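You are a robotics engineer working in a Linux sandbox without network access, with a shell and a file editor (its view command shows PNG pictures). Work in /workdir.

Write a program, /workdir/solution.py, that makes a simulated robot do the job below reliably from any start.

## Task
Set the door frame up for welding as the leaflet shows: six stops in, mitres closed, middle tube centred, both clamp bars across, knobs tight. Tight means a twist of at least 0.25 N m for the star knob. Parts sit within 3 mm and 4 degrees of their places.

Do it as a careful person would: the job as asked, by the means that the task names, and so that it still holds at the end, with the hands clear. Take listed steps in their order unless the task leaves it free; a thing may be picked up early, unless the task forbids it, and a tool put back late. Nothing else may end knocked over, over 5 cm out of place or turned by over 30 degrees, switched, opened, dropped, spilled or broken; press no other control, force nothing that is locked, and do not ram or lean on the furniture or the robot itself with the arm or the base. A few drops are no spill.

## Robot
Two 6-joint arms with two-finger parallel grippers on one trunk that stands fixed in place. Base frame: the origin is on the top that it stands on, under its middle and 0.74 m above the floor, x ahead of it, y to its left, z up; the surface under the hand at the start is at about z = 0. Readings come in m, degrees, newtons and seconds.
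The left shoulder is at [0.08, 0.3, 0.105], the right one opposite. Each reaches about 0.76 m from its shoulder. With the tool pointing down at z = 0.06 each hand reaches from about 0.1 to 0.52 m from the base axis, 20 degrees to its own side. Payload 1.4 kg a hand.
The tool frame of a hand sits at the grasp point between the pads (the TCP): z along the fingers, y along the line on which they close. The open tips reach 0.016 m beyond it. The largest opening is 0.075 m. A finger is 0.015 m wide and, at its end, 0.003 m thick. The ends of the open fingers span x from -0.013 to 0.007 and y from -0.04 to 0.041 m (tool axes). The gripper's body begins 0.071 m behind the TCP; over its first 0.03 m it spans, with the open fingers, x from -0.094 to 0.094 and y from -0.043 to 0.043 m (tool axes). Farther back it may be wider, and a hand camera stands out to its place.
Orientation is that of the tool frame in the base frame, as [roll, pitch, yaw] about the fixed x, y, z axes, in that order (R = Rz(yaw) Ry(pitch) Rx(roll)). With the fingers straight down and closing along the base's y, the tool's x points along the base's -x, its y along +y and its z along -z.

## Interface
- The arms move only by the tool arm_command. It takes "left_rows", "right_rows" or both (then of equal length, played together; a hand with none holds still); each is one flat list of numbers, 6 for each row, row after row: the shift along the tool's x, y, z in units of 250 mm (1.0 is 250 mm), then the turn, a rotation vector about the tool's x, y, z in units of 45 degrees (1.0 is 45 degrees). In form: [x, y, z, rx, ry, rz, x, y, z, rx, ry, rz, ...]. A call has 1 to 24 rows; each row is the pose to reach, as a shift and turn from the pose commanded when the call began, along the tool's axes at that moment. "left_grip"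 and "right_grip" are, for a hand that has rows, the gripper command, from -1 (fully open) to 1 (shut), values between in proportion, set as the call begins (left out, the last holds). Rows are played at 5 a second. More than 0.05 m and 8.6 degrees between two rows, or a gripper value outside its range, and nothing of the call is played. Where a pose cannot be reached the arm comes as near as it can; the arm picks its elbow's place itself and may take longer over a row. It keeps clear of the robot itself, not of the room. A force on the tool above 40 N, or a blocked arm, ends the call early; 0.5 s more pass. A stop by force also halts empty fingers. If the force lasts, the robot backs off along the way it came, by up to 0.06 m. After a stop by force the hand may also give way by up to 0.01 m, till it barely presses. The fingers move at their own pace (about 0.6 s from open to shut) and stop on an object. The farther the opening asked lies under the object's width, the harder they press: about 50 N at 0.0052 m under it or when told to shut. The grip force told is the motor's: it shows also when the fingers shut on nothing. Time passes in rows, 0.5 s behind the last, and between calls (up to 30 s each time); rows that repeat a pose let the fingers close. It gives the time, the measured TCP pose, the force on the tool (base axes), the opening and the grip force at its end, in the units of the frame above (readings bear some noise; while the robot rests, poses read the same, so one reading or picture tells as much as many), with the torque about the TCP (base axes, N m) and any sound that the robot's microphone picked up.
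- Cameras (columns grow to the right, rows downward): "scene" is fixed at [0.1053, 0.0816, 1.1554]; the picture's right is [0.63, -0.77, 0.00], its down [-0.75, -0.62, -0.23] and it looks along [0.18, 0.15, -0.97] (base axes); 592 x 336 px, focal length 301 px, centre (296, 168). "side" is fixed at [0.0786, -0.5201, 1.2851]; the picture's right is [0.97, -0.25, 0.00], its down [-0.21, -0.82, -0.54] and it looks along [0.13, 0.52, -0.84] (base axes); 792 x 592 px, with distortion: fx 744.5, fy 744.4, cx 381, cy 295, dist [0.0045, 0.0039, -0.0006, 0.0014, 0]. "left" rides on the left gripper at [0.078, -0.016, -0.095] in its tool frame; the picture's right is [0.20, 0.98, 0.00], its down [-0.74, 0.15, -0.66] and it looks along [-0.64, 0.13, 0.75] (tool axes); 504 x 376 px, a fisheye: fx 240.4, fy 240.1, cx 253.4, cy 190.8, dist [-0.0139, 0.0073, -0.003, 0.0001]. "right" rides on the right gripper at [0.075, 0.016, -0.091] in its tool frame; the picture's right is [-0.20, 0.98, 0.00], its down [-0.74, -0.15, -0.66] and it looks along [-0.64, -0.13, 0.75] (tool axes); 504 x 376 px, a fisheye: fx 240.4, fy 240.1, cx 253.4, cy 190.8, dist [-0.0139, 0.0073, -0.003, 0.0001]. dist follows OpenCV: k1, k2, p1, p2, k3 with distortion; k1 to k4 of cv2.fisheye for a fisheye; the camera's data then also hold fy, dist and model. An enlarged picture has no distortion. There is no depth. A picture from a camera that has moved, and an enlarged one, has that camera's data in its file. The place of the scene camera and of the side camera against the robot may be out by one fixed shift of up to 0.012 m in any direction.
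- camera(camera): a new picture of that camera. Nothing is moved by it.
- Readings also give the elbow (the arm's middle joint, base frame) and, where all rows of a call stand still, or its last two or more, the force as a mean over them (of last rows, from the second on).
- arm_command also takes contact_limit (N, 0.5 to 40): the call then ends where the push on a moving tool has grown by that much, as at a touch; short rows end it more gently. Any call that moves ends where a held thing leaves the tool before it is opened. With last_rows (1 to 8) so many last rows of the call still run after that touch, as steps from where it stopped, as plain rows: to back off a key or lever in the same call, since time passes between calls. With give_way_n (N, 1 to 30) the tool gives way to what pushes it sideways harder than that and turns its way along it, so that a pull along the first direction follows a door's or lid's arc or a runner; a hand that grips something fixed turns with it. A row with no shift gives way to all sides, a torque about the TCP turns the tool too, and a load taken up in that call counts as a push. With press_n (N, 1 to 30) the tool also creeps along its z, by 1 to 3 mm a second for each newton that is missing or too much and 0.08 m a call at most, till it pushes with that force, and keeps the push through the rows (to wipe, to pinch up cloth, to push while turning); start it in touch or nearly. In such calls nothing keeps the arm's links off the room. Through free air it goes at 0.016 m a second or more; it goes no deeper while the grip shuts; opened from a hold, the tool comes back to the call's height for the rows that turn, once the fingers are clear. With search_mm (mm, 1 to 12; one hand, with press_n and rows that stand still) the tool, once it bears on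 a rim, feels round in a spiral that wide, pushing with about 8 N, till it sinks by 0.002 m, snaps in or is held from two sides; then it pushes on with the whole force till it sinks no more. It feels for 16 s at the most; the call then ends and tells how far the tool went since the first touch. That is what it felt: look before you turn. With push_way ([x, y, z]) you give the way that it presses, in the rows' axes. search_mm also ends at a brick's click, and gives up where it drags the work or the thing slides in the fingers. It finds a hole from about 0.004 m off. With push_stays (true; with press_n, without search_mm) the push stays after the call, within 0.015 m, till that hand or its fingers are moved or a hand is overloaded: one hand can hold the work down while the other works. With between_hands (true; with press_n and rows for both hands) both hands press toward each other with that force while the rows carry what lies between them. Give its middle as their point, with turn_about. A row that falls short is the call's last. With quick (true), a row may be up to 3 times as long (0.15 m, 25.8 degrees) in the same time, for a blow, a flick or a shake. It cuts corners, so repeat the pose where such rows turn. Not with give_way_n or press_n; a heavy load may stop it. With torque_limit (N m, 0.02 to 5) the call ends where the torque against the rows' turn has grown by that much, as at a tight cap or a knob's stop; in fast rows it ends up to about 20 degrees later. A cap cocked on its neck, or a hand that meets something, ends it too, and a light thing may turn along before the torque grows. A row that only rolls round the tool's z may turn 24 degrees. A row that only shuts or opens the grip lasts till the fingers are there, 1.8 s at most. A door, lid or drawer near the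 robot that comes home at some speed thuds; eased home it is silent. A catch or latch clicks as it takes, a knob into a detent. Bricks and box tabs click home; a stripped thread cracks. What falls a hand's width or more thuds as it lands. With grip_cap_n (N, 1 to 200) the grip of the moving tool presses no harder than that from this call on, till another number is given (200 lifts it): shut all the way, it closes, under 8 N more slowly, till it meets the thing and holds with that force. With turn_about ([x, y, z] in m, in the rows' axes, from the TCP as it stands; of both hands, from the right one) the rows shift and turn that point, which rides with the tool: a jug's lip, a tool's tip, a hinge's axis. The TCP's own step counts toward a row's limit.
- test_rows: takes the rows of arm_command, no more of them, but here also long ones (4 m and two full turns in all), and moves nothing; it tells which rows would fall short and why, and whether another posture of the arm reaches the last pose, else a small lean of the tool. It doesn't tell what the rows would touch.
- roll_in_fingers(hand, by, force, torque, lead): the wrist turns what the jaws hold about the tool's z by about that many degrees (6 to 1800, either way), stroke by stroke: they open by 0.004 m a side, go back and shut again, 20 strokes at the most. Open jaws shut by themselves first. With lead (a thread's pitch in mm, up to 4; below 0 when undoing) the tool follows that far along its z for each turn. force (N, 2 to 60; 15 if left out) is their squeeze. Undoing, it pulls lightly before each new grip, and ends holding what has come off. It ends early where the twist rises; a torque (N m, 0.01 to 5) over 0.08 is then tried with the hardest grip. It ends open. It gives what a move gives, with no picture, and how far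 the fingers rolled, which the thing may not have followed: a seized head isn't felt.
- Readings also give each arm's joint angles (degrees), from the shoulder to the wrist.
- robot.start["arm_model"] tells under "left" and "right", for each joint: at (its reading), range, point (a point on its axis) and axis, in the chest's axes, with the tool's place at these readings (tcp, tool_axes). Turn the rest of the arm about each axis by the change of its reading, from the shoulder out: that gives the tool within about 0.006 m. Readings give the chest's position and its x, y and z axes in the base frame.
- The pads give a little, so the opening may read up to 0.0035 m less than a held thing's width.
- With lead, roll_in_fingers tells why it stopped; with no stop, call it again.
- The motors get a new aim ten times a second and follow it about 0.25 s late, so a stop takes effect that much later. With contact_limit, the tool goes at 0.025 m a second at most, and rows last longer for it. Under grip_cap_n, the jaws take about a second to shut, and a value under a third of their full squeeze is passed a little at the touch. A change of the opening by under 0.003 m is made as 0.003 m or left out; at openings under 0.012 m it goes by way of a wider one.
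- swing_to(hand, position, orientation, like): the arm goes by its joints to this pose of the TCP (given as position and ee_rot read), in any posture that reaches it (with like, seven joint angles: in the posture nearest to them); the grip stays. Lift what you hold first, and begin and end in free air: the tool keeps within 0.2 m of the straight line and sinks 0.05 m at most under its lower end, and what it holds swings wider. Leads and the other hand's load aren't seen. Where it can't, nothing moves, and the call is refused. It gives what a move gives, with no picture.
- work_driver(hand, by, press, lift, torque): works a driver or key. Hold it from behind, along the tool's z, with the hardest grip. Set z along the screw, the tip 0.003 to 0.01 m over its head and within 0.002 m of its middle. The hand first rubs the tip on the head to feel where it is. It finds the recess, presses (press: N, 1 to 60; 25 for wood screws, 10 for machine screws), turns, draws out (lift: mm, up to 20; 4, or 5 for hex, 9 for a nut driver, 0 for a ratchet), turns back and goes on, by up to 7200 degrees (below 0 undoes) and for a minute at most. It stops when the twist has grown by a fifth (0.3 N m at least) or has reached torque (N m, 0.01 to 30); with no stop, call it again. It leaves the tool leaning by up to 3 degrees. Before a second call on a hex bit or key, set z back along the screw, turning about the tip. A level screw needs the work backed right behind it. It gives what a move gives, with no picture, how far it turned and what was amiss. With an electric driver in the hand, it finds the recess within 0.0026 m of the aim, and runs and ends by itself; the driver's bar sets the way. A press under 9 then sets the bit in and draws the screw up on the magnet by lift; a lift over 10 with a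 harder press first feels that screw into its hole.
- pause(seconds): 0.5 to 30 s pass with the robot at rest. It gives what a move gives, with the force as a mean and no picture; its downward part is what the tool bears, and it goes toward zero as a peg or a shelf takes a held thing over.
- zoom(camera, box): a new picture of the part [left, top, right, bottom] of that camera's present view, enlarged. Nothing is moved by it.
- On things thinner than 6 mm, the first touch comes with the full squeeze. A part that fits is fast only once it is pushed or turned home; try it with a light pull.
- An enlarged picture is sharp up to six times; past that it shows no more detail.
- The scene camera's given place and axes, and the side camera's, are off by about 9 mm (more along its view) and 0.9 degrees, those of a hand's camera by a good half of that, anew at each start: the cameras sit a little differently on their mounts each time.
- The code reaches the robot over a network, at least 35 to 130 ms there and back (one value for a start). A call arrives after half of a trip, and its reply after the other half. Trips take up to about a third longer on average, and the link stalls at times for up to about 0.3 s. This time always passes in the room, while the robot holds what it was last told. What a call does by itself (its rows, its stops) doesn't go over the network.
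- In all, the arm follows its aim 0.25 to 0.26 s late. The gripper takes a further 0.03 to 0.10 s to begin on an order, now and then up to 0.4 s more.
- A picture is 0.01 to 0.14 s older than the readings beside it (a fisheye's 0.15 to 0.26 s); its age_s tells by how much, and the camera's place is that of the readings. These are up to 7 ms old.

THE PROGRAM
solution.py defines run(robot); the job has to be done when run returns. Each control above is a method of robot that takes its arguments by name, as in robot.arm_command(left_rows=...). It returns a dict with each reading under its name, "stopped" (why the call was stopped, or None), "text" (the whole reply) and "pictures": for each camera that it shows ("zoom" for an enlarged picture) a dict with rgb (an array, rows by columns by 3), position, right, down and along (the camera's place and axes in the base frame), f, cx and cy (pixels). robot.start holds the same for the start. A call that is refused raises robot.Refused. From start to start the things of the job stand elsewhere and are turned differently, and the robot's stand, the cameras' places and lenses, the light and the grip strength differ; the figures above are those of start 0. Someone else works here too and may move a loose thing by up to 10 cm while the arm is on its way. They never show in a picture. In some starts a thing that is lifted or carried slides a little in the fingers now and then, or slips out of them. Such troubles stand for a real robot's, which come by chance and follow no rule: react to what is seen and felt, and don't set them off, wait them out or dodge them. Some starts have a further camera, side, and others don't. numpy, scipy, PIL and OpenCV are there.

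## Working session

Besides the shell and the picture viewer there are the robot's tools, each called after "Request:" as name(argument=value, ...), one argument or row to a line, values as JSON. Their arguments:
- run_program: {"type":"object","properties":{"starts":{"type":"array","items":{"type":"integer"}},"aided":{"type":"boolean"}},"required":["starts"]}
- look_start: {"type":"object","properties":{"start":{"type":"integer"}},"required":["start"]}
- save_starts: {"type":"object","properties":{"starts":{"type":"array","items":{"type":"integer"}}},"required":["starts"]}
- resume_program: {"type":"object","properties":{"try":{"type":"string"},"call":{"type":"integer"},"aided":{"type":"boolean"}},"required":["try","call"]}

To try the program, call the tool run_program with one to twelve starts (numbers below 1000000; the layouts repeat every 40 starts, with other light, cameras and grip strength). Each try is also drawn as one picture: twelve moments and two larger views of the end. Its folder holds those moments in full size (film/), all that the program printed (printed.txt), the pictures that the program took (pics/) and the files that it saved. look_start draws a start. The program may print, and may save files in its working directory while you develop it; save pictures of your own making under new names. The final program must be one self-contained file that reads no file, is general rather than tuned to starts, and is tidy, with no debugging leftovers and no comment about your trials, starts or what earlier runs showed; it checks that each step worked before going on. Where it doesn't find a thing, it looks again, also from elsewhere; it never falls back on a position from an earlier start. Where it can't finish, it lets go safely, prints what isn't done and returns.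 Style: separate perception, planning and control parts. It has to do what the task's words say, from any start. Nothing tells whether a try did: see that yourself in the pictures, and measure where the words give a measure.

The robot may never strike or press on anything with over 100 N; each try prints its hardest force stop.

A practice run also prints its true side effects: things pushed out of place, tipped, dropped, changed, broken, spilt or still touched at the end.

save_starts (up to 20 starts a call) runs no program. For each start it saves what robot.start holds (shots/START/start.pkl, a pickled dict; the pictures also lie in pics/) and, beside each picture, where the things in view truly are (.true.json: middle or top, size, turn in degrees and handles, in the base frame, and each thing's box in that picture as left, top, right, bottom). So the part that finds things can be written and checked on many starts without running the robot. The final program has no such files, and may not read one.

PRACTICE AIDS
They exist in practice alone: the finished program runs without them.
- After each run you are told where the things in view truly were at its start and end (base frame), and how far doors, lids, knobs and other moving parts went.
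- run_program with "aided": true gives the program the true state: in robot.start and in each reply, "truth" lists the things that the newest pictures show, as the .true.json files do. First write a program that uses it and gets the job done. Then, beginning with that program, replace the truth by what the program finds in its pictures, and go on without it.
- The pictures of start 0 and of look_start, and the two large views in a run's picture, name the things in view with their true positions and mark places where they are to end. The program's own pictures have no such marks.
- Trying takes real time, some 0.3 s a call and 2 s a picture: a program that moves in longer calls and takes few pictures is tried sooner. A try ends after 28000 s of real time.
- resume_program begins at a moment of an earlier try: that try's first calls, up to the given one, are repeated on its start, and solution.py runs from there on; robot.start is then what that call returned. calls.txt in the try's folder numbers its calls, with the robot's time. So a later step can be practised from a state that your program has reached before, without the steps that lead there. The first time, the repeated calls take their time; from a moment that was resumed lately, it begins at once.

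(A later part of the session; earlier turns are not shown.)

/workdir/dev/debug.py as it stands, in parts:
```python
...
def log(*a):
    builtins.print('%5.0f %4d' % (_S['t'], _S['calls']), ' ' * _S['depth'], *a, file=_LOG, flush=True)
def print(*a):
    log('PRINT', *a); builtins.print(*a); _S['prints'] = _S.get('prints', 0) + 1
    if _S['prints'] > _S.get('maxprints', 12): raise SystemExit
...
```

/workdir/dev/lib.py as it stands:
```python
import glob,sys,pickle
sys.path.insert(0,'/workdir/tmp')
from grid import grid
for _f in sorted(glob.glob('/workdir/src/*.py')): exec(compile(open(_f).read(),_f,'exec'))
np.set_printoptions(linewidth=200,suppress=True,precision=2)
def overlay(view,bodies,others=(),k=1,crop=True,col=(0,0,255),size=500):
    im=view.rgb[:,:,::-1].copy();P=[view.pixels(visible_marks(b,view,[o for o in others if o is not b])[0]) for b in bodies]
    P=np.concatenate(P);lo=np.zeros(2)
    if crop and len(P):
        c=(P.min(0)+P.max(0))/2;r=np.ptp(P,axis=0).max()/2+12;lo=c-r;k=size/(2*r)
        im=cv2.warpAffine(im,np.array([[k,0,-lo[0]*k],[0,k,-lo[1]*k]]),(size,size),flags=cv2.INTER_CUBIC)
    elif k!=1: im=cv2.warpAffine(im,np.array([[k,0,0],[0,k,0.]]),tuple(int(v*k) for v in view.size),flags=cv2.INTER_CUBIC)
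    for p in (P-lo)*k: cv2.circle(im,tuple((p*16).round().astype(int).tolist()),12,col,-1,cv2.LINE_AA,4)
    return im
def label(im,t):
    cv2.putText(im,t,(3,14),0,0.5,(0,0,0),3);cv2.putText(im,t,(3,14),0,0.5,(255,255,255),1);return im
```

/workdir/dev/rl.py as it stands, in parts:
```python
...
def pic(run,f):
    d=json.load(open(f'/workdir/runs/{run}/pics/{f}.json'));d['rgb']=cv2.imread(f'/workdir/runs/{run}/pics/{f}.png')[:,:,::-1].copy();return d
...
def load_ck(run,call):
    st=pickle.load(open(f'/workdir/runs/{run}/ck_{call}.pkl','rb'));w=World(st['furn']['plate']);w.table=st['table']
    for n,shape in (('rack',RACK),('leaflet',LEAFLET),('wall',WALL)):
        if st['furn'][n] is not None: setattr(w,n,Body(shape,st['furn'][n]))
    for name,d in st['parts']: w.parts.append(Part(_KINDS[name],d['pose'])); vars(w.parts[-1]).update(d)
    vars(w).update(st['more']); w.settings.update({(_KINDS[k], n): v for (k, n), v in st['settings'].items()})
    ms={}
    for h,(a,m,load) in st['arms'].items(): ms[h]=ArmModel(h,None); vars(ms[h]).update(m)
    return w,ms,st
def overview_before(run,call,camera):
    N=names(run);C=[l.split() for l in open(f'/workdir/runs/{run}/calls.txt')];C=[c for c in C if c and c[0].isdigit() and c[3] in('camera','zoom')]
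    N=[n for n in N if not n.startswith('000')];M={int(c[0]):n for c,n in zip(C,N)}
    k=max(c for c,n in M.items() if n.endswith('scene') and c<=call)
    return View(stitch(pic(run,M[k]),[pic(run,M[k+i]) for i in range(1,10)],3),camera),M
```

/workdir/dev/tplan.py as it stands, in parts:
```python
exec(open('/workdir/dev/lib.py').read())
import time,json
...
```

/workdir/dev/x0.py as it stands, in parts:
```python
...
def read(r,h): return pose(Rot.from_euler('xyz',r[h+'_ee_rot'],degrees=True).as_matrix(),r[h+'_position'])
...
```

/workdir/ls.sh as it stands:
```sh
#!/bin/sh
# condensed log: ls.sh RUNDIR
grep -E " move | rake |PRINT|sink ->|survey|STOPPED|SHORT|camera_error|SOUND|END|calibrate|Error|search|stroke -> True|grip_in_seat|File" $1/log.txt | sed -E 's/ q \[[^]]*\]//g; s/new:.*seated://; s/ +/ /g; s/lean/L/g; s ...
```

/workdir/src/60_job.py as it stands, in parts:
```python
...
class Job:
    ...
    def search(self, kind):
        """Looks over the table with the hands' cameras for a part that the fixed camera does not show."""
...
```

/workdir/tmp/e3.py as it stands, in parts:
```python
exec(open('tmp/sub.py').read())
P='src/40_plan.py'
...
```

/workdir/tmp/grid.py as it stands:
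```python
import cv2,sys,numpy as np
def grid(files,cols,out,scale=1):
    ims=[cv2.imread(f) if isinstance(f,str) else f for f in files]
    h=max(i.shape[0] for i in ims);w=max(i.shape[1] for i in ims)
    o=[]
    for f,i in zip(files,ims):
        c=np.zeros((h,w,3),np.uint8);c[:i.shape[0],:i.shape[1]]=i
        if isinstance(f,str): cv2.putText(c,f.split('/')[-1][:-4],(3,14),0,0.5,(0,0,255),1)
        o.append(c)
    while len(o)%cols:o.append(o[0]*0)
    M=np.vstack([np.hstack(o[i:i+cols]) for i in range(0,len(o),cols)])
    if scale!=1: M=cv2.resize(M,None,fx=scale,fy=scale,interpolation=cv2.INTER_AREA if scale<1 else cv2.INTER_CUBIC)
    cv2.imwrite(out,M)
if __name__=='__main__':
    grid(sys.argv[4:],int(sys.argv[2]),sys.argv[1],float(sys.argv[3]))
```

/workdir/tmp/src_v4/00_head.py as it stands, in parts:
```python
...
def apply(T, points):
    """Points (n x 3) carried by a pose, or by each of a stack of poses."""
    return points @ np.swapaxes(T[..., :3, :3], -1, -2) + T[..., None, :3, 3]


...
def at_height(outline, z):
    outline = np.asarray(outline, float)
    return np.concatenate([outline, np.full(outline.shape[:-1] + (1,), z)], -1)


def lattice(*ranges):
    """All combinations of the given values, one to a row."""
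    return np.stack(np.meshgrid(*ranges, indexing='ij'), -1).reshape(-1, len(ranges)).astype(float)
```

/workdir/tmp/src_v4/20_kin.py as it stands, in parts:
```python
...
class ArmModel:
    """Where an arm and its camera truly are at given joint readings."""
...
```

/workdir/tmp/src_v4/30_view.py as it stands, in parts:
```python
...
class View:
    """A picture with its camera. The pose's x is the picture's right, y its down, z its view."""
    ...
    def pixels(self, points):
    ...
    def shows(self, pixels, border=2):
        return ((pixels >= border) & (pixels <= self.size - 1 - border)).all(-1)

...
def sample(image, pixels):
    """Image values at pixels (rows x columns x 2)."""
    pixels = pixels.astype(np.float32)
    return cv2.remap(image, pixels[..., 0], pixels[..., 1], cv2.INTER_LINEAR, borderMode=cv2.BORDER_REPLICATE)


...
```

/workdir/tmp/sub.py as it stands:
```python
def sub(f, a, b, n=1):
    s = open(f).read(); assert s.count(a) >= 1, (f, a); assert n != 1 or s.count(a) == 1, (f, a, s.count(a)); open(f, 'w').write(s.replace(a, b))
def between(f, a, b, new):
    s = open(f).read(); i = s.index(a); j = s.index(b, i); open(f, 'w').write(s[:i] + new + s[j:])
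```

```bash
cd /workdir && for s in 37 39 1; do echo == $s; ./ls.sh runs/036_start$s 190 | grep -v "sink -> True" | tail -32; done; ls runs/036_start33/film
```

```text
== 37
 330 308 move left stop  [ 212. -143. 21.] L 5 ==> left stop E4 at [439. 174. 30.] L 5
 366 321 STOPPED stopped in row 9 (left hand): the held thing left the tool; the commanded pose is now the measured one
 367 322 PRINT Looking again: stopped in row 9 (left hand): the held thing left the tool; the commanded pose is now the measured one.
 381 341 survey -> n=14 
 381 341 search stop
 578 457 PRINT Looking again: a stop was not found.
 596 476 survey -> n=14 
 596 542 planned, search refused/ok [0, 66] cpu 2
 596 542 move left stop  [110. 52. 20.] L 10 ==> left stop E1 at [289. 174. 30.] L 10
 661 588 survey -> n=14 
 661 630 planned, search refused/ok [1, 41] cpu 2
 661 630 move left stop  [ 95. -68. 20.] L 10 ==> left stop B4 at [439. 324. 30.] L 10
 724 676 survey -> n=14 
 724 676 move right stop  [589. -38. 21.] L 35 ==> right stop F2 at [339. 124. 30.] L 35
 754 689 PRINT DROP stop [429. 82. 58.]
 758 693 PRINT Looking again: the held thing left the tool.
 773 713 survey -> n=14 
 773 713 move right stop  [201. 104. 12.] L 45 ==> right stop F2 at [339. 124. 30.] L 45 gap 11
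 850 769 survey -> n=14 
 850 780 planned, search refused/ok [2, 9] cpu 11
 850 780 move right stop  [405. 46. 18.] L 28 ==> right stop  [ 340. -240. 12.] L 10
 876 785 PRINT Looking again: a stop lies otherwise than it seemed.
 890 804 survey -> n=14 
 890 807 planned, search refused/ok [1, 2] cpu 12
 890 807 move left stop  [404. 45. 23.] L 6 ==> left stop  [340. 460. 12.] L 0
 945 842 survey -> n=14 
 945 842 move left stop  [343. 461. 12.] L 45 ==> left stop A3 at [389. 374. 30.] L 45
 996 883 survey -> n=14 
 996 883 search stop
 1187 996 PRINT Looking again: a stop was not found.
 1204 1001 PRINT Not done: no stop at E4; no long tube at row 4; no long tube at row 1; no short tube at column A; no short tube at column F; no middle tube at the middle; no clamp bar at th
 1204 1001 END real 1171 cpu 219
== 39
 29 20 camera_error -> [18.64 -5.08 -0. ]
 70 40 calibrate left 10 0.64 [-0.22 0.19 -0.41 -2.76 0.26 2.57] [2.08 8.98 0.48]
 120 66 calibrate right 10 0.43 [-0.05 0.3 -0.25 -0.69 -0.26 2.6 ] [13.14 6.79 -4.62]
 133 109 survey -> n=15 
 133 109 move left stop  [240. 10. 20.] L 0 ==> left stop E1 at [292. 83. 30.] L 0
 210 149 survey -> n=15 
 210 149 move left stop  [301. -35. 20.] L 0 ==> left stop B1 at [292. 233. 30.] L 0
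 281 204 survey -> n=15 
 281 204 move left stop  [164. 12. 20.] L 0 ==> left stop B4 at [442. 234. 30.] L 0
 336 250 survey -> n=15 
 336 268 planned, search refused/ok [2, 16] cpu 1
 336 268 move right stop  [227. -97. 20.] L 0 ==> right stop F2 at [342. 33. 30.] L 0
 399 318 survey -> n=15 
 399 406 planned, search refused/ok [1, 87] cpu 3
 399 406 move left stop  [112. 32. 20.] L 15 ==> left stop E4 at [442. 84. 30.] L 15
 434 418 PRINT DROP stop [438. 81. 72.]
 439 422 PRINT Looking again: the held thing left the tool.
 452 442 survey -> n=15 
 452 449 planned, search refused/ok [1, 6] cpu 13
 452 449 move right stop  [ 186. -208. 20.] L 20 ==> right stop E4 at [442. 84. 30.] L 20
 487 458 PRINT DROP stop [392. -48. 100.]
 492 462 PRINT Looking again: the held thing left the tool.
 504 482 survey -> n=15 
 504 495 planned, search refused/ok [1, 12] cpu 29
 504 495 move right stop  [404. -71. 12.] L 0 ==> right stop  [200. 100. 12.] L 0
 589 534 survey -> n=15 
 589 538 planned, search refused/ok [0, 4] cpu 23
 589 538 move right stop  [201. 99. 12.] L 45 ==> right stop E4 at [442. 84. 30.] L 45
 684 593 survey -> n=15 
 684 593 planned, search refused/ok [0, 0] cpu 30
 684 593 PRINT Not done: no stop at A3; no long tube at row 4; no long tube at row 1; no short tube at column A; no short tube at column F; no middle tube at the middle; no clamp bar at the 
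 684 593 END real 891 cpu 172
== 1
 1304 1087 move right short tube  [163. 220. 10.] L 20 ==> right short tube column F at [352. -49. 34.] L 20
 1335 1103 PRINT DROP short tube [349. -51. 77.]
 1340 1107 PRINT Looking again: the held thing left the tool.
 1352 1124 survey -> n=15 lon(-52.7 -0.0 -0.2|0.5) lon(53.5 -0.4 -0.1|0.8) sho(0.2 101.2 0.2|0.7) sho(-1.2 -102.2 -0.5|1.4)
 1352 1124 move left middle tube  [240. 485. 10.] L 0 ==> left middle tube the middle at [354. 52. 34.] L 0
 1374 1134 PRINT DROP middle tube [373. 91. 105.]
 1379 1138 PRINT Looking again: the held thing left the tool.
 1391 1159 survey -> n=15 lon(-52.7 0.0 -0.2|0.5) lon(53.6 -0.2 -0.1|0.9) sho(0.0 101.2 0.2|0.6) sho(-1.2 -102.1 -0.5|1.4)
 1391 1159 move right middle tube  [362. 58. 34.] L 10 ==> right middle tube the middle at [354. 52. 34.] L 10
 1407 1165 PRINT Looking again: a middle tube lies otherwise than it seemed.
 1421 1182 survey -> n=15 lon(-52.7 0.0 -0.2|0.5) lon(53.6 -0.1 -0.2|0.9) sho(-0.0 101.2 0.2|0.6) sho(-1.2 -102.2 -0.5|1.4)
 1421 1182 move left middle tube  [364. 58. 29.] L 4 gap 11 ==> left middle tube the middle at [354. 52. 34.] L 0
 1490 1239 survey -> n=15 lon(-52.8 -0.1 -0.2|0.4) lon(53.6 -0.3 -0.1|0.9) sho(-0.0 101.2 0.2|0.7) sho(-1.1 -102.2 -0.5|1.4) mid(0.5 -0.1 -0.1|0.6)
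 1490 1239 move right clamp bar  [ 454. -161. 6.] L 10 ==> right clamp bar the right stud at [353. 2. 50.] L 10
 1556 1292 survey -> n=15 lon(-52.8 -0.1 -0.2|0.4) cla(-0.4 -50.7 -0.0|0.8) lon(53.6 -0.3 -0.1|1.0) sho(-0.1 101.1 0.2|0.7) sho(-1.2 -102.2 -0.5|1.5) mid(0.6 -0.1 -0.2|0.6)
 1556 1292 move right clamp bar  [ 427. -255. 6.] L 20 ==> right clamp bar the left stud at [355. 102. 50.] L 20
 1643 1365 survey -> n=15 lon(-52.7 -0.1 -0.2|0.5) cla(-0.4 -50.7 -0.1|0.8) cla(-0.2 50.0 -0.6|0.6) lon(53.6 -0.3 -0.2|1.0) sho(-0.1 101.0 0.2|0.8) sho(-1.2 -102.2 -0.5|1.5) mid(0.6 -0.2 -0.
 1643 1365 move right star knob  [ 442. -346. 14.] L 10 ==> right star knob the right stud at [353. 2. 71.] L 10
 1862 1456 STOPPED stopped in row 12 (right hand): the torque grew by the amount asked; the commanded pose is now the measured one
 2035 1520 STOPPED stopped in row 10 (right hand): the torque grew by the amount asked; the commanded pose is now the measured one
 2037 1522 stroke -> True angle 64 twist 0.87 w 34.8
 2051 1540 survey -> n=15 lon(-52.7 -0.0 -0.2|0.5) cla(-0.4 -50.7 -0.1|0.9) cla(-0.3 50.0 -0.6|0.6) sta(0.1 -50.3 -4.1|0.4) lon(53.6 -0.4 -0.1|1.0) sho(-0.1 101.0 0.2|0.8) sho(-1.2 -102.2 -0
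 2051 1540 planned, search refused/ok [0, 0] cpu 9
 2051 1540 move right star knob  [ 513. -343. 14.] L 0 ==> right star knob  [200. 80. 14.] L 0
 2107 1573 survey -> n=15 lon(-52.7 -0.0 -0.2|0.5) cla(-0.4 -50.7 -0.1|0.9) cla(-0.3 50.0 -0.6|0.6) sta(0.2 -50.4 -4.2|0.5) lon(53.6 -0.3 -0.1|1.0) sho(-0.2 101.0 0.2|0.8) sho(-1.2 -102.2 -0
 2107 1573 move left star knob  [199. 80. 14.] L 10 ==> left star knob the left stud at [355. 102. 71.] L 10
 2183 1610 STOPPED stopped in row 5 (left hand): the torque grew by the amount asked; the commanded pose is now the measured one
 2502 1730 STOPPED stopped in row 8 (left hand): the torque grew by the amount asked; the commanded pose is now the measured one
 2504 1732 stroke -> True angle 22 twist 0.61 w 34.8
 2518 1750 survey -> n=15 lon(-52.7 -0.0 -0.2|0.5) cla(-0.3 -50.7 -0.0|0.8) cla(-0.3 49.9 -0.6|0.7) sta(0.3 -50.5 -4.1|0.7) sta(0.1 49.6 -21.9|0.7) lon(53.6 -0.4 -0.1|1.0) sho(-0.1 101.1 0.2
 2518 1750 PRINT The door frame is set up.
 2518 1750 END real 1629 cpu 210
00_0s.png
01_110s.png
02_253s.png
03_524s.png
04_752s.png
05_985s.png
06_1277s.png
07_1457s.png
08_1665s.png
09_1963s.png
10_2342s.png
11_2619s.png
```

```bash
cd /workdir && cat > dev/fin.py <<'EOF'
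# last overview of runs, cropped round the plate: fin.py out.png RUN...
exec(open('/workdir/dev/rl.py').read())
ims=[]
for run in sys.argv[2:]:
    run,_,call=run.partition(':')
    call=int(call) if call else max(int(f.split('ck_')[1][:-4]) for f in glob.glob(f'/workdir/runs/{run}/ck_*.pkl'))
    w,ms,st=load_ck(run,call);v,M=overview_before(run,call,st['scene'])
    k=max(c for c,n in M.items() if n.endswith('scene') and c<=call)
    views=[v]+[View(pic(run,M[c]),st['scene']) for c in range(k+10,call+1) if c in M][:6]
    xs,ys=np.linspace(.13,-.13,390),np.linspace(.18,-.18,540);P=apply(w.plate.pose,at_height(lattice(xs,ys),.02)).reshape(390,540,3)
    im=np.zeros((390,540,3),np.uint8)
    for u in views:
        px=u.pixels(P);ok=u.shows(px);im[ok]=sample(u.rgb,px)[ok]
    ims.append(label(im[:,:,::-1].copy(),run))
ims+=[ims[0]*0]*(-len(ims)%3)
cv2.imwrite(sys.argv[1],np.vstack([np.hstack(ims[i:i+3]) for i in range(0,len(ims),3)]))
EOF
python3 dev/fin.py tmp/fin.png 036_start{33,34,3,38,1,2,25,36,39}
```

```text
Traceback (most recent call last):
  File "/workdir/dev/fin.py", line 7, in <module>
    w,ms,st=load_ck(run,call);v,M=overview_before(run,call,st['scene'])
            ~~~~~~~^^^^^^^^^^
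  File "<string>", line 17, in load_ck
TypeError: ArmModel.__init__() missing 1 required positional argument: 'permits'
```

View /workdir/tmp/fin.png

```text
The path /workdir/tmp/fin.png does not exist. Please provide a valid path.
```

```bash
cd /workdir && python3 - <<'EOF'
exec(open('tmp/sub.py').read())
sub('dev/rl.py', "ms[h]=ArmModel(h,None);", "ms[h]=ArmModel(h,None,functools.partial(oracle,ms,h));")
sub('dev/rl.py', "exec(open('/workdir/dev/lib.py').read())", "exec(open('/workdir/dev/tplan.py').read().split('if __name__')[0])")
EOF
python3 dev/fin.py tmp/fin.png 036_start{33,34,3,38,1,2,25,36,39}
```

```text
(no output)
```

View /workdir/tmp/fin.png

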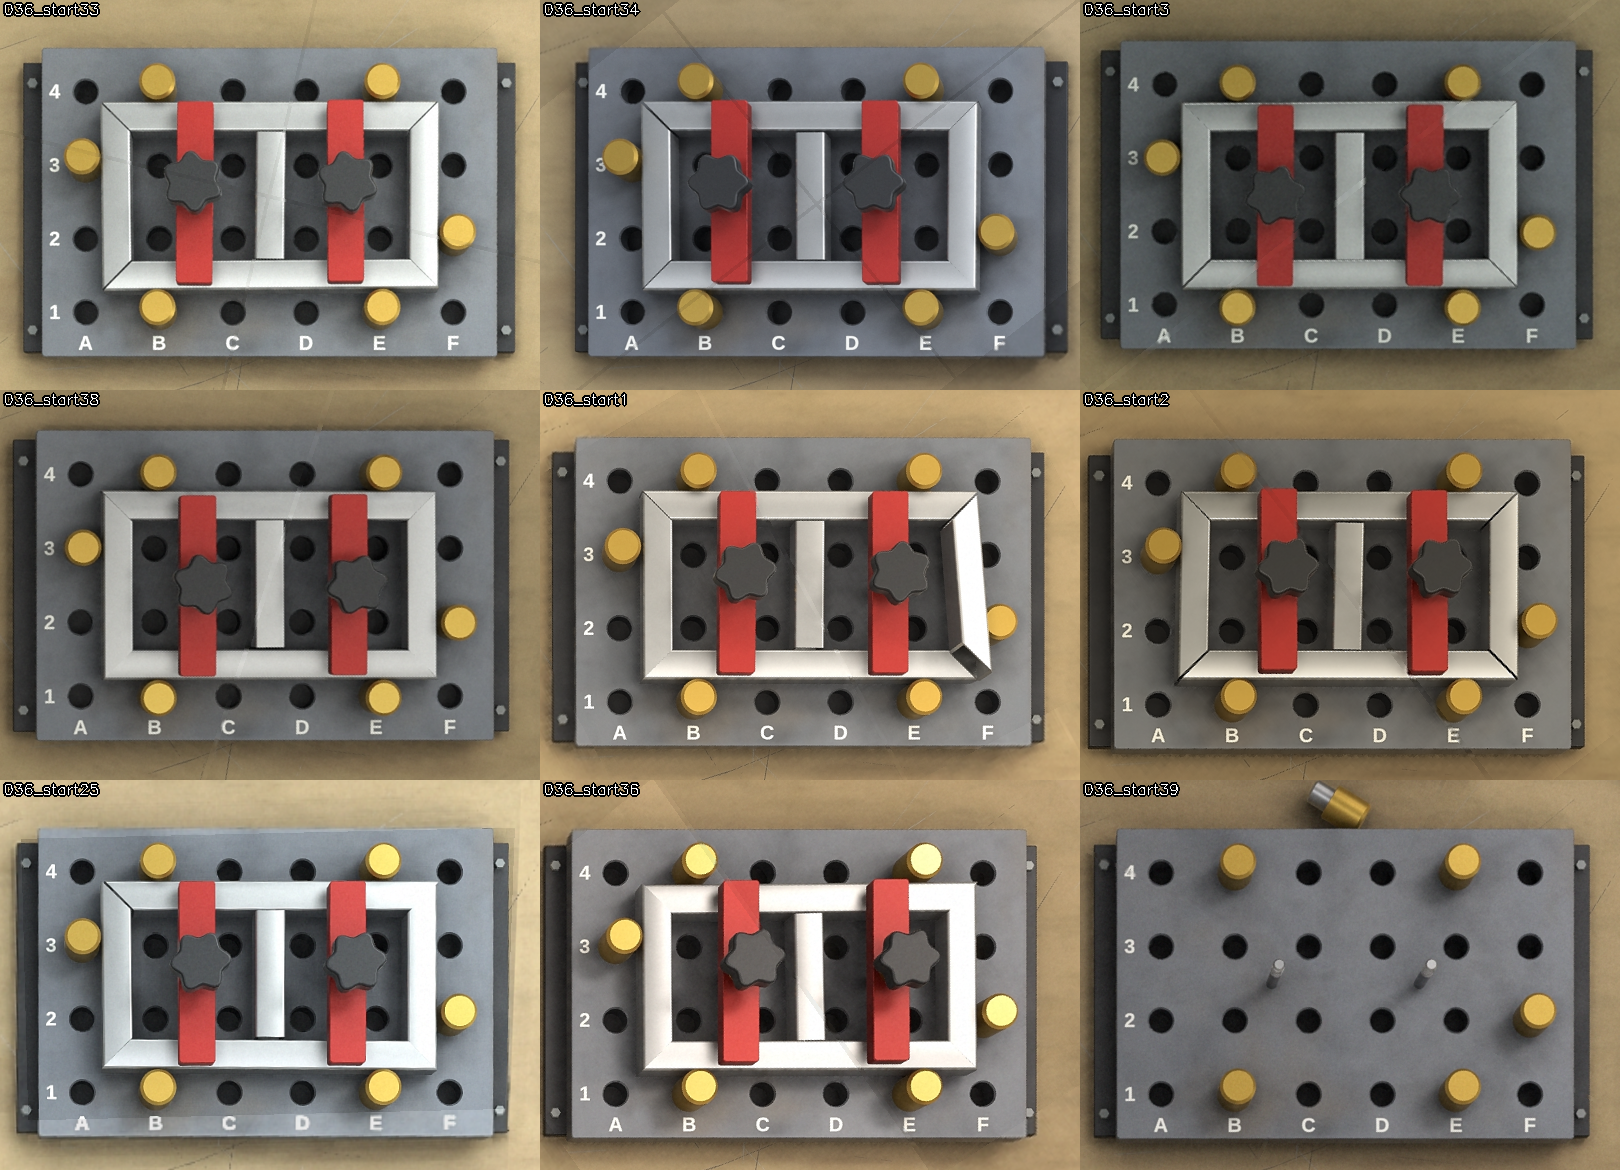

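```bash
cd /workdir && python3 - <<'EOF'
import glob,re,os
seen=set()
for f in sorted(glob.glob('runs/0[0-9][0-9]_start*/log.txt')):
    L=open(f).read().split('\n');d=os.path.dirname(f)
    for i,l in enumerate(L):
        if 'STOPPED' in l and 'left the tool' in l:
            mv=next((x for x in L[i::-1] if re.search(r'\d+\s+move (left|right)',x)),'')
            g=next((x for x in L[i::-1] if 'set_opening -> 0.0' in x),'0 0')
            sv=next((x for x in L[i:] if 'survey ->' in x),'')
            m=re.search(r'move (\w+) (.*?) (None|row \d|column \w|the .*?) at \[(.*?)\].*==> \w+ .*? at \[(.*?)\]',mv)
            t,c=map(int,l.split()[:2]);t0,c0=map(int,g.split()[:2])
            print(d[5:],'dt',t-t0,'dcall',c-c0,re.search(r'row \d+',l).group(0),m and (m.group(2),' '.join(m.group(4).split()),' '.join(m.group(5).split())),'|',re.sub(r' seated.*','',sv)[12:].strip()[:70])
EOF
```

```text
026_start0 dt 16 dcall 5 row 5 ('star knob', '432. -20. 15.', '364. 207. 71.') | survey -> n=15 new:
026_start1 dt 1 dcall 1 row 6 ('stop', '176. -212. 20.', '265. -33. 30.') | survey -> n=15 new: stop[181,-208,20]
026_start1 dt 2 dcall 1 row 6 ('stop', '136. -286. 12.', '200. -180. 12.') | survey -> n=15 new: stop[149,-289,12]
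026_start3 dt 2 dcall 1 row 6 ('stop', '401. -571. 20.', '416. -71. 30.') | survey -> n=15 new: stop[403,-575,20] middl[231,50,10] clamp[558,-474,
026_start3 dt 2 dcall 1 row 6 ('stop', '403. -575. 20.', '416. -71. 30.') | survey -> n=15 new: middl[230,50,10] stop[374,-569,12]
026_start3 dt 5 dcall 2 row 10 ('long tube', '162. -81. 10.', '394. -147. 34.') | survey -> n=15 new: middl[229,52,10] longt[169,-71,10]
026_start3 dt 6 dcall 2 row 16 ('clamp bar', '496. -249. 6.', '341. -97. 50.') | survey -> n=15 new: clamp[346,-170,30]
026_start35 dt 9 dcall 5 row 6 ('stop', '486. -241. 12.', '180. 80. 12.') | survey -> n=14 new: stop[175,71,12]
026_start35 dt 2 dcall 1 row 6 ('short tube', '294. 98. 10.', '332. -53. 34.') | survey -> n=15 new: short[294,95,10]
026_start5 dt 2 dcall 1 row 6 ('clamp bar', '451. -70. 6.', '160. -60. 6.') | survey -> n=15 new:
026_start5 dt 12 dcall 4 row 15 ('star knob', '517. 229. 14.', '342. 211. 71.') | survey -> n=15 new:
026_start7 dt 11 dcall 4 row 17 ('star knob', '140. -121. 14.', '337. 104. 71.') | survey -> n=15 new:
030_start11 dt 5 dcall 2 row 9 ('clamp bar', '203. 98. 6.', '356. 202. 50.') | survey -> n=15 new: clamp[107,62,6]
030_start12 dt 5 dcall 2 row 6 ('long tube', '436. 268. 10.', '304. -45. 34.') | survey -> n=15 new: longt[453,273,10]
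030_start13 dt 1 dcall 1 row 6 ('stop', '180. 98. 20.', '270. 331. 30.') | survey -> n=15 new: stop[202,70,12]
030_start13 dt 8 dcall 3 row 6 ('stop', '201. 539. 12.', '370. 381. 30.') | survey -> n=15 new: longt[522,631,10] longt[398,577,10] stop[354,461,1
030_start13 dt 4 dcall 2 row 7 ('stop', '125. 560. 12.', '370. 381. 30.') | survey -> n=15 new: stop[249,599,12]
030_start3 dt 5 dcall 2 row 11 ('stop', '414. -579. 20.', '380. -30. 30.') | survey -> n=15 new: longt[560,161,10] stop[479,-533,12]
030_start3 dt 3 dcall 1 row 7 ('clamp bar', '510. -258. 6.', '355. -105. 50.') | survey -> n=15 new: clamp[515,-259,6]
030_start3 dt 15 dcall 5 row 15 ('star knob', '255. -577. 14.', '356. -205. 71.') | survey -> n=15 new:
030_start35 dt 1 dcall 1 row 6 ('short tube', '167. -5. 10.', '200. -140. 10.') | survey -> n=15 new: stop[197,-29,12] short[165,-18,10]
030_start35 dt 3 dcall 1 row 7 ('short tube', '329. 102. 10.', '368. -49. 34.') | survey -> n=15 new: short[332,101,10]
034_start25 dt 3 dcall 1 row 7 ('long tube', '540. 220. 10.', '200. -80. 10.') | survey -> n=15 new: longt[537,225,10]
034_start26 dt 5 dcall 2 row 11 ('stop', '427. -160. 21.', '368. 383. 30.') | survey -> n=15 new: clamp[560,-113,6] clamp[466,-23,6] stop[522,-27,12
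034_start26 dt 4 dcall 2 row 10 ('short tube', '259. 534. 10.', '344. 359. 34.') | survey -> n=15 new: short[307,467,10]
034_start31 dt 3 dcall 2 row 6 ('middle tube', '203. 417. 10.', '359. 240. 34.') | survey -> n=15 new: middl[184,417,10]
036_start1 dt 2 dcall 1 row 6 ('stop', '178. -379. 20.', '326. -72. 30.') | survey -> n=15 new: stark[513,-343,14] stop[209,-374,12]
036_start1 dt 1 dcall 1 row 6 ('long tube', '403. 380. 10.', '301. 53. 34.') | survey -> n=15 new: longt[404,382,10]
036_start25 dt 5 dcall 2 row 10 ('short tube', '203. 101. 10.', '348. -256. 34.') | survey -> n=15 new: short[276,36,10]
036_start3 dt 5 dcall 2 row 8 ('long tube', '560. 161. 10.', '302. -156. 34.') | survey -> n=15 new: longt[509,98,10]
036_start3 dt 1 dcall 1 row 6 ('long tube', '123. -578. 10.', '408. -155. 34.') | survey -> n=15 new: longt[119,-584,10]
036_start37 dt 5 dcall 2 row 9 ('stop', '212. -143. 21.', '439. 174. 30.') | survey -> n=14 new: stop[201,104,12]
036_start38 dt 5 dcall 2 row 8 ('long tube', '533. 526. 10.', '200. 80. 10.') | survey -> n=15 new: longt[487,481,10]
036_start38 dt 10 dcall 5 row 6 ('star knob', '500. 13. 14.', '140. 100. 14.') | survey -> n=14 new:
```

```bash
cd /workdir && for s in 38; do echo == $s; ./ls.sh runs/036_start$s 150 | grep -v "sink -> True" | sed -E 's/(survey -> n=[0-9]+).*/\1/' | tail -62; done; grep -E "survey" runs/036_start38/log.txt | tail -14 | cut -c1-120
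```

```text
== 38
 1805 1325 planned, search refused/ok [0, 3] cpu 5
 1805 1325 move left star knob  [500. 13. 14.] L 20 ==> left star knob  [140. 100. 14.] L 20
 1841 1339 STOPPED stopped in row 6 (left hand): the held thing left the tool; the commanded pose is now the measured one
 1841 1340 PRINT Looking again: stopped in row 6 (left hand): the held thing left the tool; the commanded pose is now the measured one.
 1854 1361 survey -> n=14
 1854 1361 search star knob
 1921 1404 survey -> n=15
 1921 1509 planned, search refused/ok [36, 69] cpu 11
 1921 1509 rake left star knob [-37. 78. 20.] [63. 78. 20.]
 1982 1519 PRINT Looking again: a star knob is not where it was seen.
 2011 1549 survey -> n=14
 2011 1549 search star knob
 2079 1593 survey -> n=15
 2079 1698 planned, search refused/ok [36, 69] cpu 11
 2079 1698 rake left star knob [-37. 78. 20.] [63. 78. 20.]
 2138 1708 PRINT Looking again: a star knob is not where it was seen.
 2166 1737 survey -> n=14
 2166 1737 search star knob
 2230 1782 survey -> n=15
 2230 1888 planned, search refused/ok [38, 68] cpu 10
 2230 1888 rake left star knob [-27. 83. 20.] [73. 83. 20.]
 2250 1890 PRINT Looking again: no free way for the arm.
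 2250 1902 survey -> n=15
 2250 2008 planned, search refused/ok [37, 69] cpu 12
 2250 2008 rake left star knob [-52. 93. 20.] [48. 93. 20.]
 2313 2017 PRINT Looking again: a star knob is not where it was seen.
 2328 2041 survey -> n=14
 2328 2041 search star knob
 2384 2080 survey -> n=15
 2384 2186 planned, search refused/ok [37, 69] cpu 10
 2384 2186 rake left star knob [-52. 93. 20.] [48. 93. 20.]
 2418 2195 PRINT Looking again: a star knob is not where it was seen.
 2434 2219 survey -> n=14
 2434 2219 search star knob
 2496 2261 survey -> n=15
 2496 2366 planned, search refused/ok [37, 68] cpu 12
 2496 2366 rake left star knob [-63. 72. 19.] [37. 72. 19.]
 2556 2372 PRINT Looking again: a star knob is not where it was seen.
 2574 2394 survey -> n=14
 2574 2394 search star knob
 2637 2436 survey -> n=15
 2637 2542 planned, search refused/ok [37, 69] cpu 9
 2637 2542 rake left star knob [-63. 72. 19.] [37. 72. 19.]
 2691 2548 PRINT Looking again: a star knob is not where it was seen.
 2708 2570 survey -> n=14
 2708 2570 search star knob
 2770 2610 survey -> n=15
 2770 2744 planned, search refused/ok [66, 68] cpu 11
 2770 2744 rake left star knob [-34. 81. 20.] [ 6. 81. 20.]
 2848 2780 survey -> n=14
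 2848 2780 search star knob
 2913 2825 survey -> n=15
 2913 2835 planned, search refused/ok [0, 10] cpu 11
 2913 2835 move right star knob  [27. 90. 15.] L 26 ==> right star knob  [ 200. -100. 15.] L 26
 2980 2878 survey -> n=15
 2980 2879 planned, search refused/ok [0, 1] cpu 0
 2980 2879 move left star knob  [204. -98. 15.] L 41 ==> left star knob the right stud at [351. 104. 71.] L 20
 3346 3018 STOPPED stopped in row 8 (left hand): the torque grew by the amount asked; the commanded pose is now the measured one
 3348 3020 stroke -> True angle 24 twist 0.64 w 38.4
 3361 3038 survey -> n=15
 3361 3038 PRINT The door frame is set up.
 3361 3038 END real 2636 cpu 806
 2230 1782  survey -> n=15 new: stark[10,88,15] seated: lon(-52.6 -1.0 0.1|1.1) sho(1.0 -101.7 0.3|1.0) mid(0.7 -0.4 0.2
 2250 1902  survey -> n=15 new: stark[11,88,15] seated: lon(-52.6 -1.1 0.1|1.2) sho(-0.6 -101.7 0.4|0.7) mid(0.7 -0.4 0.
 2328 2041  survey -> n=14 new:  seated: lon(-52.6 -0.8 0.1|0.9) sho(1.1 -101.7 0.3|1.1) mid(0.7 -0.4 0.2|0.8) cla(-0.8 
 2384 2080  survey -> n=15 new: stark[10,88,15] seated: lon(-52.6 -0.6 0.1|0.7) sho(-0.6 -101.7 0.4|0.7) mid(0.7 -0.4 0.
 2434 2219  survey -> n=14 new:  seated: lon(-52.6 -0.9 0.1|1.0) sho(1.1 -101.7 0.3|1.2) mid(0.7 -0.4 0.2|0.8) cla(-0.8 
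 2496 2261  survey -> n=15 new: stark[10,88,15] seated: lon(-52.6 -1.2 0.1|1.2) sho(-0.6 -101.7 0.4|0.7) mid(0.7 -0.4 0.
 2574 2394  survey -> n=14 new:  seated: lon(-52.5 -1.2 0.1|1.2) sho(0.9 -101.7 0.3|1.0) mid(0.7 -0.4 0.2|0.8) cla(-0.8 
 2637 2436  survey -> n=15 new: stark[11,88,15] seated: lon(-52.6 -0.7 0.1|0.8) sho(-0.6 -101.7 0.4|0.7) mid(0.7 -0.4 0.
 2708 2570  survey -> n=14 new:  seated: lon(-52.6 -1.0 0.1|1.1) sho(1.0 -101.7 0.3|1.0) mid(0.7 -0.4 0.2|0.8) cla(-0.8 
 2770 2610  survey -> n=15 new: stark[11,88,15] seated: lon(-52.6 -0.9 0.1|1.0) sho(-0.6 -101.7 0.4|0.6) mid(0.7 -0.4 0.
 2848 2780  survey -> n=14 new:  seated: lon(-52.5 -1.3 0.1|1.4) sho(1.2 -101.7 0.3|1.2) mid(0.7 -0.4 0.2|0.8) cla(-0.8 
 2913 2825  survey -> n=15 new: stark[27,90,15] seated: lon(-52.6 -1.2 0.0|1.3) sho(-0.6 -101.7 0.4|0.7) mid(0.7 -0.4 0.
 2980 2878  survey -> n=15 new: stark[204,-98,15] seated: lon(-52.6 -0.9 0.1|1.1) sho(1.0 -101.7 0.3|1.0) mid(0.7 -0.4 0
 3361 3038  survey -> n=15 new:  seated: lon(-52.6 -0.9 0.1|1.0) sho(-0.6 -101.7 0.4|0.7) mid(0.6 -0.4 0.2|0.8) cla(-0.8
```

```bash
cd /workdir && grep -nE "fit#" runs/036_start38/log.txt | awk '$2>=1400 && $2<=2900' | grep -v "share 0.[0-2]" | tail -5 | cut -c1-150; grep -B2 "star knob is not where" runs/036_start38/log.txt | cut -c1-150 | grep fit; sed -n '/ 1325 /,/ 1340 /p' runs/036_start38/log.txt | cut -c1-160
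```

```text
3108: 2896 2808   fit#2502 star knob share 0.30 moved [ 1.7 -2.1 -0.  -0.   0.   1.9]
3113: 2896 2808   fit#2507 star knob share 0.47 moved [-1.8  4.6 -0.1  0.  -0.  27.5]
3114: 2896 2808   fit#2508 star knob share 0.70 moved [-0.4  4.8 -0.1 -0.  -0.  -1.8]
3115: 2896 2808   fit#2509 star knob share 0.65 moved [ -0.3   4.9  -0.   -0.   -0.  -30.9]
3120: 2896 2808   fit#2514 star knob share 0.30 moved [ 4.7  5.4 -0.1  0.   0.  -9.2]
 1982 1519   fit#456 star knob share 0.25 moved [  0.1 -10.7   2.7   0.    0.   -2.1]
 2138 1708   fit#781 star knob share 0.17 moved [  4.4 -10.7   2.4   0.    0.   -4.2]
 2313 2017   fit#1124 star knob share 0.30 moved [-4.9 -7.6  1.8  0.   0.   1. ]
 2418 2195   fit#1359 star knob share 0.32 moved [ 5.6 -7.8  5.6 -0.  -0.   1.1]
 2556 2372   fit#1648 star knob share 0.00 moved [0. 0. 0. 0. 0. 0.]
 2691 2548   fit#1937 star knob share 0.00 moved [0. 0. 0. 0. 0. 0.]
 1325 1095   settle -> True err [-0.5 -0.4 -1.2  0.3 -0.   0.2] F [0.9, -0.1, 4.1]
 1327 1096   set_opening -> 0.0 w 23.5
 1333 1099   fit#133 clamp bar share 0.92 moved [-3.3 -0.4 -0.2 -0.3 -0.2 -0.2]
 1333 1100   fit#134 plate share 0.77 moved [ 0.8 -0.3  0.8 -0.2 -0.   0.2]
 1333 1100   sink 
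 1335 1101    move_to -> err [-2.  -1.6 -2.   0.3  0.6 -0.5] F [-1.7, 1.3, 0.6]
 1346 1111      fit#135 plate share 0.76 moved [ 0.  -0.6 -0.3  0.   0.1 -0.1]
 1347 1113      fit#136 plate share 0.75 moved [-0.   0.3 -0.2  0.  -0.  -0. ]
 1347 1113     settle -> True err [-0.4 -0.2  0.4 -0.2 -0.1 -0.1] F [1.6, -0.6, -0.2]
 1347 1113    guide -> TRUTH left clamp_bar true-believed [-1.6  0.3  0.6] yaw 0.1 tool [ 1.1  0.3 -1.3] at [-0.4 49.7 53.4] lean 30
 1349 1114    move_to -> err [0.7 0.2 0.3 0.1 0.1 0.1] F [0.1, -0.4, 1.1]
 1349 1115      fit#137 plate share 0.70 moved [ 0.   0.3  0.6 -0.  -0.1  0.2]
 1349 1115     settle -> True err [ 0.9  0.  -0.3  0.2  0.2 -0.1] F [0.1, -0.4, 1.1]
 1349 1115    guide -> TRUTH left clamp_bar true-believed [-1.9 -0.   0.3] yaw 0.1 tool [ 1.5  0.  -1.2] at [ 0.9 50.  40.7] lean 29
 1351 1116    move_to -> err [ 0.9 -0.   0.5  0.1  0.1 -0.1] F [-1.1, 0.3, 1.6]
 1351 1117      fit#138 plate share 0.76 moved [ 0.  -0.2 -0.1  0.  -0.1  0.1]
 1351 1117     settle -> True err [ 1.   0.2  0.6  0.   0.2 -0.2] F [-1.1, 0.3, 1.6]
 1351 1117    guide -> TRUTH left clamp_bar true-believed [-2.  -0.2  0.5] yaw 0.2 tool [ 1.5 -0.2 -1.4] at [ 1.  50.2 27.5] lean 29
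 1351 1117   sink -> True
 1353 1118   set_opening -> 40.0 w 39.4
 1364 1122   anchor -> left [ 0.02  0.02  0.22 -0.23 -0.12 -0.08] None
 1364 1134   seats s56/100 s67/100 s66/100 s81/100 s58/100 s72/100 l75/100 l67/100 s61/100 s77/100 m78/100 c85/100 c85/100
 1364 1134  survey -> n=15 new:  seated: lon(-52.6 -1.1 0.1|1.2) sho(1.0 -101.7 0.3|1.0) mid(0.7 -0.3 0.2|0.8) cla(-0.9 48.7 -0.2|1.7) cla(0.0 -51.0 -0.1|1.1) l
 1364 1139  planned, search refused/ok [0, 5] cpu 5
 1364 1139  move right star knob None at [ 395. -180.   14.] lean 0 gap 16 q [ 25.  29.  89.  64.  91. -54.] ==> right star knob None at [140. 100.  14.] lean 0
 1374 1140   set_opening -> 52.0 w 52.4
 1382 1143   fit#139 star knob share 0.58 moved [-2.1 -3.4 -7.1  0.   0.   0.7]
 1384 1144   move_to -> err [-0.2  0.4  0.6  0.1 -0.2  0.1] F [0.4, 1.1, 0.8]
 1384 1144   settle -> True err [-0.2  0.4  0.6  0.1 -0.2  0.1] F [0.4, 1.1, 0.8]
 1385 1145   move_to -> err [-0.4  0.4  1.1  0.  -0.2  0.1] F [-0.1, 1.0, 1.3]
 1385 1145   settle -> True err [-0.4  0.4  1.1  0.  -0.2  0.1] F [-0.1, 1.0, 1.3]
 1387 1146   set_opening -> 0.0 w 34.7
 1395 1150   fit#140 star knob share 0.43 moved [ 0.4 -0.7 -2.1 -0.2 -0.6  0.1]
 1395 1150   fit#141 star knob share 0.44 moved [ 0.5 -0.8 -2.2 -0.3 -0.7  0.2]
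 1397 1151   move_to -> err [-1.2  0.5  1.9  0.1  0.   0. ] F [-1.3, 1.0, 1.7]
 1397 1151   settle -> True err [-1.2  0.5  1.9  0.1  0.   0. ] F [-1.3, 1.0, 1.7]
 1399 1152   move_to -> err [-2.4  1.  15.5  0.4  0.8  0.2] F [0.6, 1.3, 13.5]
 1401 1153   set_opening -> 52.0 w 51.3
 1414 1158   anchor -> right [ 0.06  0.1  -0.04  0.04 -0.01 -0.04] None
 1414 1170   seats s59/100 s68/100 s63/100 s76/100 s58/100 s72/100 l76/100 l65/100 s61/100 s79/100 m77/100 c84/100 c85/100
 1414 1170  survey -> n=15 new: stark[142,100,14] seated: lon(-52.6 -1.1 0.1|1.2) sho(-0.7 -101.7 0.4|0.7) mid(0.6 -0.3 0.2|0.8) cla(-0.9 48.7 -0.2|1.8) cla(0.0
 1414 1170  move left star knob None at [142. 100.  14.] lean 0 gap 16 q [ 61.   3. 124.  56.  92.  30.] ==> left star knob the left stud at [351. 204.  71.] le
 1419 1171   set_opening -> 52.0 w 51.3
 1429 1175   fit#142 star knob share 0.56 moved [ 0.6 -2.9 -0.4  0.   0.  -0.5]
 1431 1176   move_to -> err [ 1.5 -0.7 -0.7 -0.1  0.2  0.1] F [-0.3, 0.7, 2.1]
 1431 1176   settle -> True err [ 1.5 -0.7 -0.7 -0.1  0.2  0.1] F [-0.3, 0.7, 2.1]
 1432 1177   move_to -> err [ 0.6  0.8 -0.9  0.2  0.1  0.1] F [0.1, 0.1, 1.1]
 1432 1177   settle -> True err [ 0.6  0.8 -0.9  0.2  0.1  0.1] F [0.1, 0.1, 1.1]
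 1434 1178   set_opening -> 0.0 w 34.7
 1441 1182   fit#143 star knob share 0.52 moved [ 0.2  0.2  0.6 -0.2 -0.1  0. ]
 1441 1182   fit#144 star knob share 0.48 moved [-0.1 -0.5  1.2 -1.   0.2  0. ]
 1441 1183   fit#145 plate share 0.75 moved [-1.8  0.5 -0.9  0.2  0.2 -0.1]
 1441 1183   sink 
 1444 1184    move_to -> err [ 1.  -0.6 -0.8  0.1 -0.4 -0.1] F [0.1, 0.2, 1.1]
 1447 1187      fit#146 plate share 0.79 moved [ 1.1 -0.7 -0.2 -0.3 -0.   0. ]
 1451 1191      fit#147 plate share 0.78 moved [ 0.   0.  -0.   0.1 -0.  -0.1]
 1451 1191     settle -> True err [-0.2  0.5 -0.4 -0.3 -0.1  0. ] F [-1.1, -0.1, 0.5]
 1451 1191    guide -> TRUTH left star_knob true-believed [ 0.1 -1.4  0.9] yaw -30.0 tool [ 1.1 -0.8 -0.9] at [-0.1 50.4 61.1] lean 0
 1453 1192    move_to -> err [ 0.2  1.3  2.6  0.2 -0.  -0.1] F [0.4, 0.8, 5.7]
 1453 1192   sink -> True
 1453 1192   screw_on [11.93 13.44 97.46 71.88 92.66 70.45] [ 1.2  0.5  6.6  0.1 -0.1 -0.1]
 1461 1194   stroke -> False angle 119 twist 0.09 w 34.7
 1462 1195   set_opening -> 54.0 w 53.7
 1469 1198   settle -> True err [ 0.8 -0.4  0.5 -0.2 -0.1  0.1] F [3.3, -0.5, 0.1]
 1471 1199   set_opening -> 0.0 w 34.7
 1480 1201   stroke -> False angle 119 twist 0.06 w 34.7
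 1482 1202   set_opening -> 54.0 w 53.7
 1487 1204   settle -> True err [-0.1 -1.5  1.2 -0.2 -0.3 -0.5] F [2.9, -1.2, 1.3]
 1489 1205   set_opening -> 0.0 w 35.0
 1498 1207   stroke -> False angle 119 twist 0.07 w 35.0
 1499 1208   set_opening -> 54.0 w 54.1
 1506 1211   settle -> True err [ 0.7  0.2  0.3  0.2 -0.2  0.3] F [2.7, -1.7, 0.0]
 1508 1212   set_opening -> 0.0 w 35.0
 1518 1214   stroke -> False angle 119 twist 0.06 w 35.0
 1519 1215   set_opening -> 54.0 w 54.1
 1525 1217   settle -> True err [ 0.  -0.2  0.5  0.2 -0.1 -0.5] F [2.8, -1.6, 1.3]
 1526 1218   set_opening -> 0.0 w 35.0
 1537 1220   stroke -> False angle 119 twist 0.09 w 35.0
 1539 1221   set_opening -> 54.0 w 54.1
 1544 1223   settle -> True err [-0.1  0.4 -0.   0.1 -0.2 -0.1] F [3.5, -1.5, 1.0]
 1546 1224   set_opening -> 0.0 w 35.4
 1556 1226   stroke -> False angle 119 twist 0.06 w 35.0
 1558 1227   set_opening -> 54.0 w 54.1
 1564 1229   settle -> True err [ 0.3 -0.2  0.4  0.1  0.   0. ] F [4.0, -1.6, 1.6]
 1565 1230   set_opening -> 0.0 w 35.0
 1575 1232   stroke -> False angle 119 twist 0.07 w 35.0
 1577 1233   set_opening -> 54.0 w 54.1
 1582 1235   settle -> True err [-0.2  0.6 -0.1  0.1  0.   0.1] F [3.0, -0.5, 0.8]
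 1584 1236   set_opening -> 0.0 w 35.0
 1593 1238   stroke -> False angle 119 twist 0.06 w 35.0
 1595 1239   set_opening -> 54.0 w 54.1
 1600 1241   settle -> True err [ 0.   0.2 -0.1  0.2 -0.1 -0.1] F [3.5, -1.0, 0.3]
 1602 1242   set_opening -> 0.0 w 35.4
 1611 1244   stroke -> False angle 119 twist 0.08 w 35.0
 1612 1245   set_opening -> 54.0 w 54.1
 1618 1247   settle -> True err [0.8 0.6 0.2 0.1 0.  0.1] F [3.6, -1.2, 0.5]
 1620 1248   set_opening -> 0.0 w 35.0
 1631 1250   stroke -> False angle 119 twist 0.07 w 35.0
 1632 1251   set_opening -> 54.0 w 54.1
 1638 1253   settle -> True err [ 0.   0.1  0.2  0.2 -0.1 -0.2] F [4.3, -0.7, 0.4]
 1639 1254   set_opening -> 0.0 w 35.0
 1650 1256   stroke -> False angle 119 twist 0.10 w 35.0
 1651 1257   set_opening -> 54.0 w 54.1
 1657 1259   settle -> True err [ 0.1  0.   0.   0.1 -0.2  0.1] F [3.4, -1.2, 0.9]
 1658 1260   set_opening -> 0.0 w 35.0
 1669 1262   stroke -> False angle 119 twist 0.09 w 35.0
 1670 1263   set_opening -> 54.0 w 54.1
 1676 1265   settle -> True err [ 0.3  0.3 -0.   0.1 -0.2 -0.3] F [4.4, -1.0, 0.7]
 1677 1266   set_opening -> 0.0 w 35.0
 1688 1268   stroke -> False angle 119 twist 0.10 w 35.0
 1689 1269   set_opening -> 54.0 w 54.1
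 1695 1271   settle -> True err [-0.2  0.3  0.  -0.1  0.   0.1] F [2.2, 0.1, 0.2]
 1696 1272   set_opening -> 0.0 w 35.0
 1706 1274   stroke -> False angle 119 twist 0.08 w 35.0
 1707 1275   set_opening -> 54.0 w 54.1
 1713 1277   settle -> True err [ 0.1 -0.3 -0.4 -0.1  0.3 -0.1] F [2.6, -1.4, 0.8]
 1714 1278   set_opening -> 0.0 w 35.0
 1723 1280   stroke -> False angle 118 twist 0.07 w 35.0
 1724 1281   set_opening -> 54.0 w 54.1
 1730 1283   settle -> True err [-1.2  0.   0.1 -0.2 -0.1  0.2] F [2.4, -1.3, 0.5]
 1732 1284   set_opening -> 0.0 w 35.4
 1741 1286   stroke -> False angle 119 twist 0.09 w 35.0
 1742 1287   set_opening -> 54.0 w 54.1
 1748 1289   settle -> True err [ 0.2 -1.1 -0.2 -0.1  0.1 -0. ] F [4.5, -1.1, 1.0]
 1749 1290   set_opening -> 0.0 w 35.4
 1758 1292   stroke -> False angle 118 twist 0.09 w 35.0
 1759 1293   set_opening -> 54.0 w 54.1
 1765 1295   settle -> True err [ 0.5 -0.7 -0.2 -0.1  0.   0.1] F [3.8, -0.1, 0.9]
 1766 1296   set_opening -> 0.0 w 35.0
 1775 1298   stroke -> False angle 118 twist 0.12 w 35.0
 1776 1299   set_opening -> 54.0 w 54.1
 1782 1301   settle -> True err [ 0.1  0.1  0.1 -0.2 -0.1 -0. ] F [3.3, -1.1, -0.4]
 1783 1302   set_opening -> 0.0 w 35.4
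 1790 1303    STOPPED stopped in row 17 (left hand): the torque grew by the amount asked; the commanded pose is now the measured one
 1791 1304    anchor -> left [ 0.02 -0.01  0.02 -0.   -0.    0.02] None
 1792 1305   stroke -> True angle 53 twist 0.79 w 35.4
 1794 1306   set_opening -> 52.0 w 52.4
 1805 1310   anchor -> left [ 0.03 -0.01  0.16 -0.15 -0.12 -0.07] None
 1805 1322   seats s53/100 s65/100 s65/100 s76/100 s59/100 s71/100 l76/100 l67/100 s61/100 s77/100 m76/100 c85/100 c85/100 s67/100
 1805 1322  survey -> n=15 new:  seated: lon(-52.6 -0.7 0.1|0.8) sho(1.0 -101.7 0.3|1.1) mid(0.7 -0.3 0.2|0.8) cla(-0.8 48.5 -0.3|1.9) cla(0.0 -51.0 -0.1|1.1) s
 1805 1325  planned, search refused/ok [0, 3] cpu 5
 1805 1325  move left star knob None at [500.  13.  14.] lean 20 gap 16 q [ 23.  56.  50.  70.  73. 108.] ==> left star knob None at [140. 100.  14.] lean 20 ga
 1814 1326   set_opening -> 52.0 w 52.4
 1825 1330   fit#148 star knob share 0.65 moved [ 0.9  0.9 -1.2  0.   0.   0.5]
 1827 1331   move_to -> err [-2.6 -0.5  0.7  0.1  0.2 -0.1] F [5.1, -2.6, 0.8]
 1828 1332   settle -> True err [-0.5  1.6  0.6  0.2 -0.   0.2] F [3.9, -0.8, -0.2]
 1830 1333   move_to -> err [ 0.1  0.6 -0.7  0.2  0.2  0.2] F [-3.1, 1.3, 0.9]
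 1830 1333   settle -> True err [ 0.1  0.6 -0.7  0.2  0.2  0.2] F [-3.1, 1.3, 0.9]
 1831 1334   set_opening -> 0.0 w 34.7
 1838 1338   fit#149 star knob share 0.65 moved [-4.1 -0.2  1.7  0.1  0.3 -0.5]
 1841 1339    STOPPED stopped in row 6 (left hand): the held thing left the tool; the commanded pose is now the measured one
 1841 1340    anchor -> left [-0.09  0.04 -0.03  0.13  0.14 -0.02] None
```

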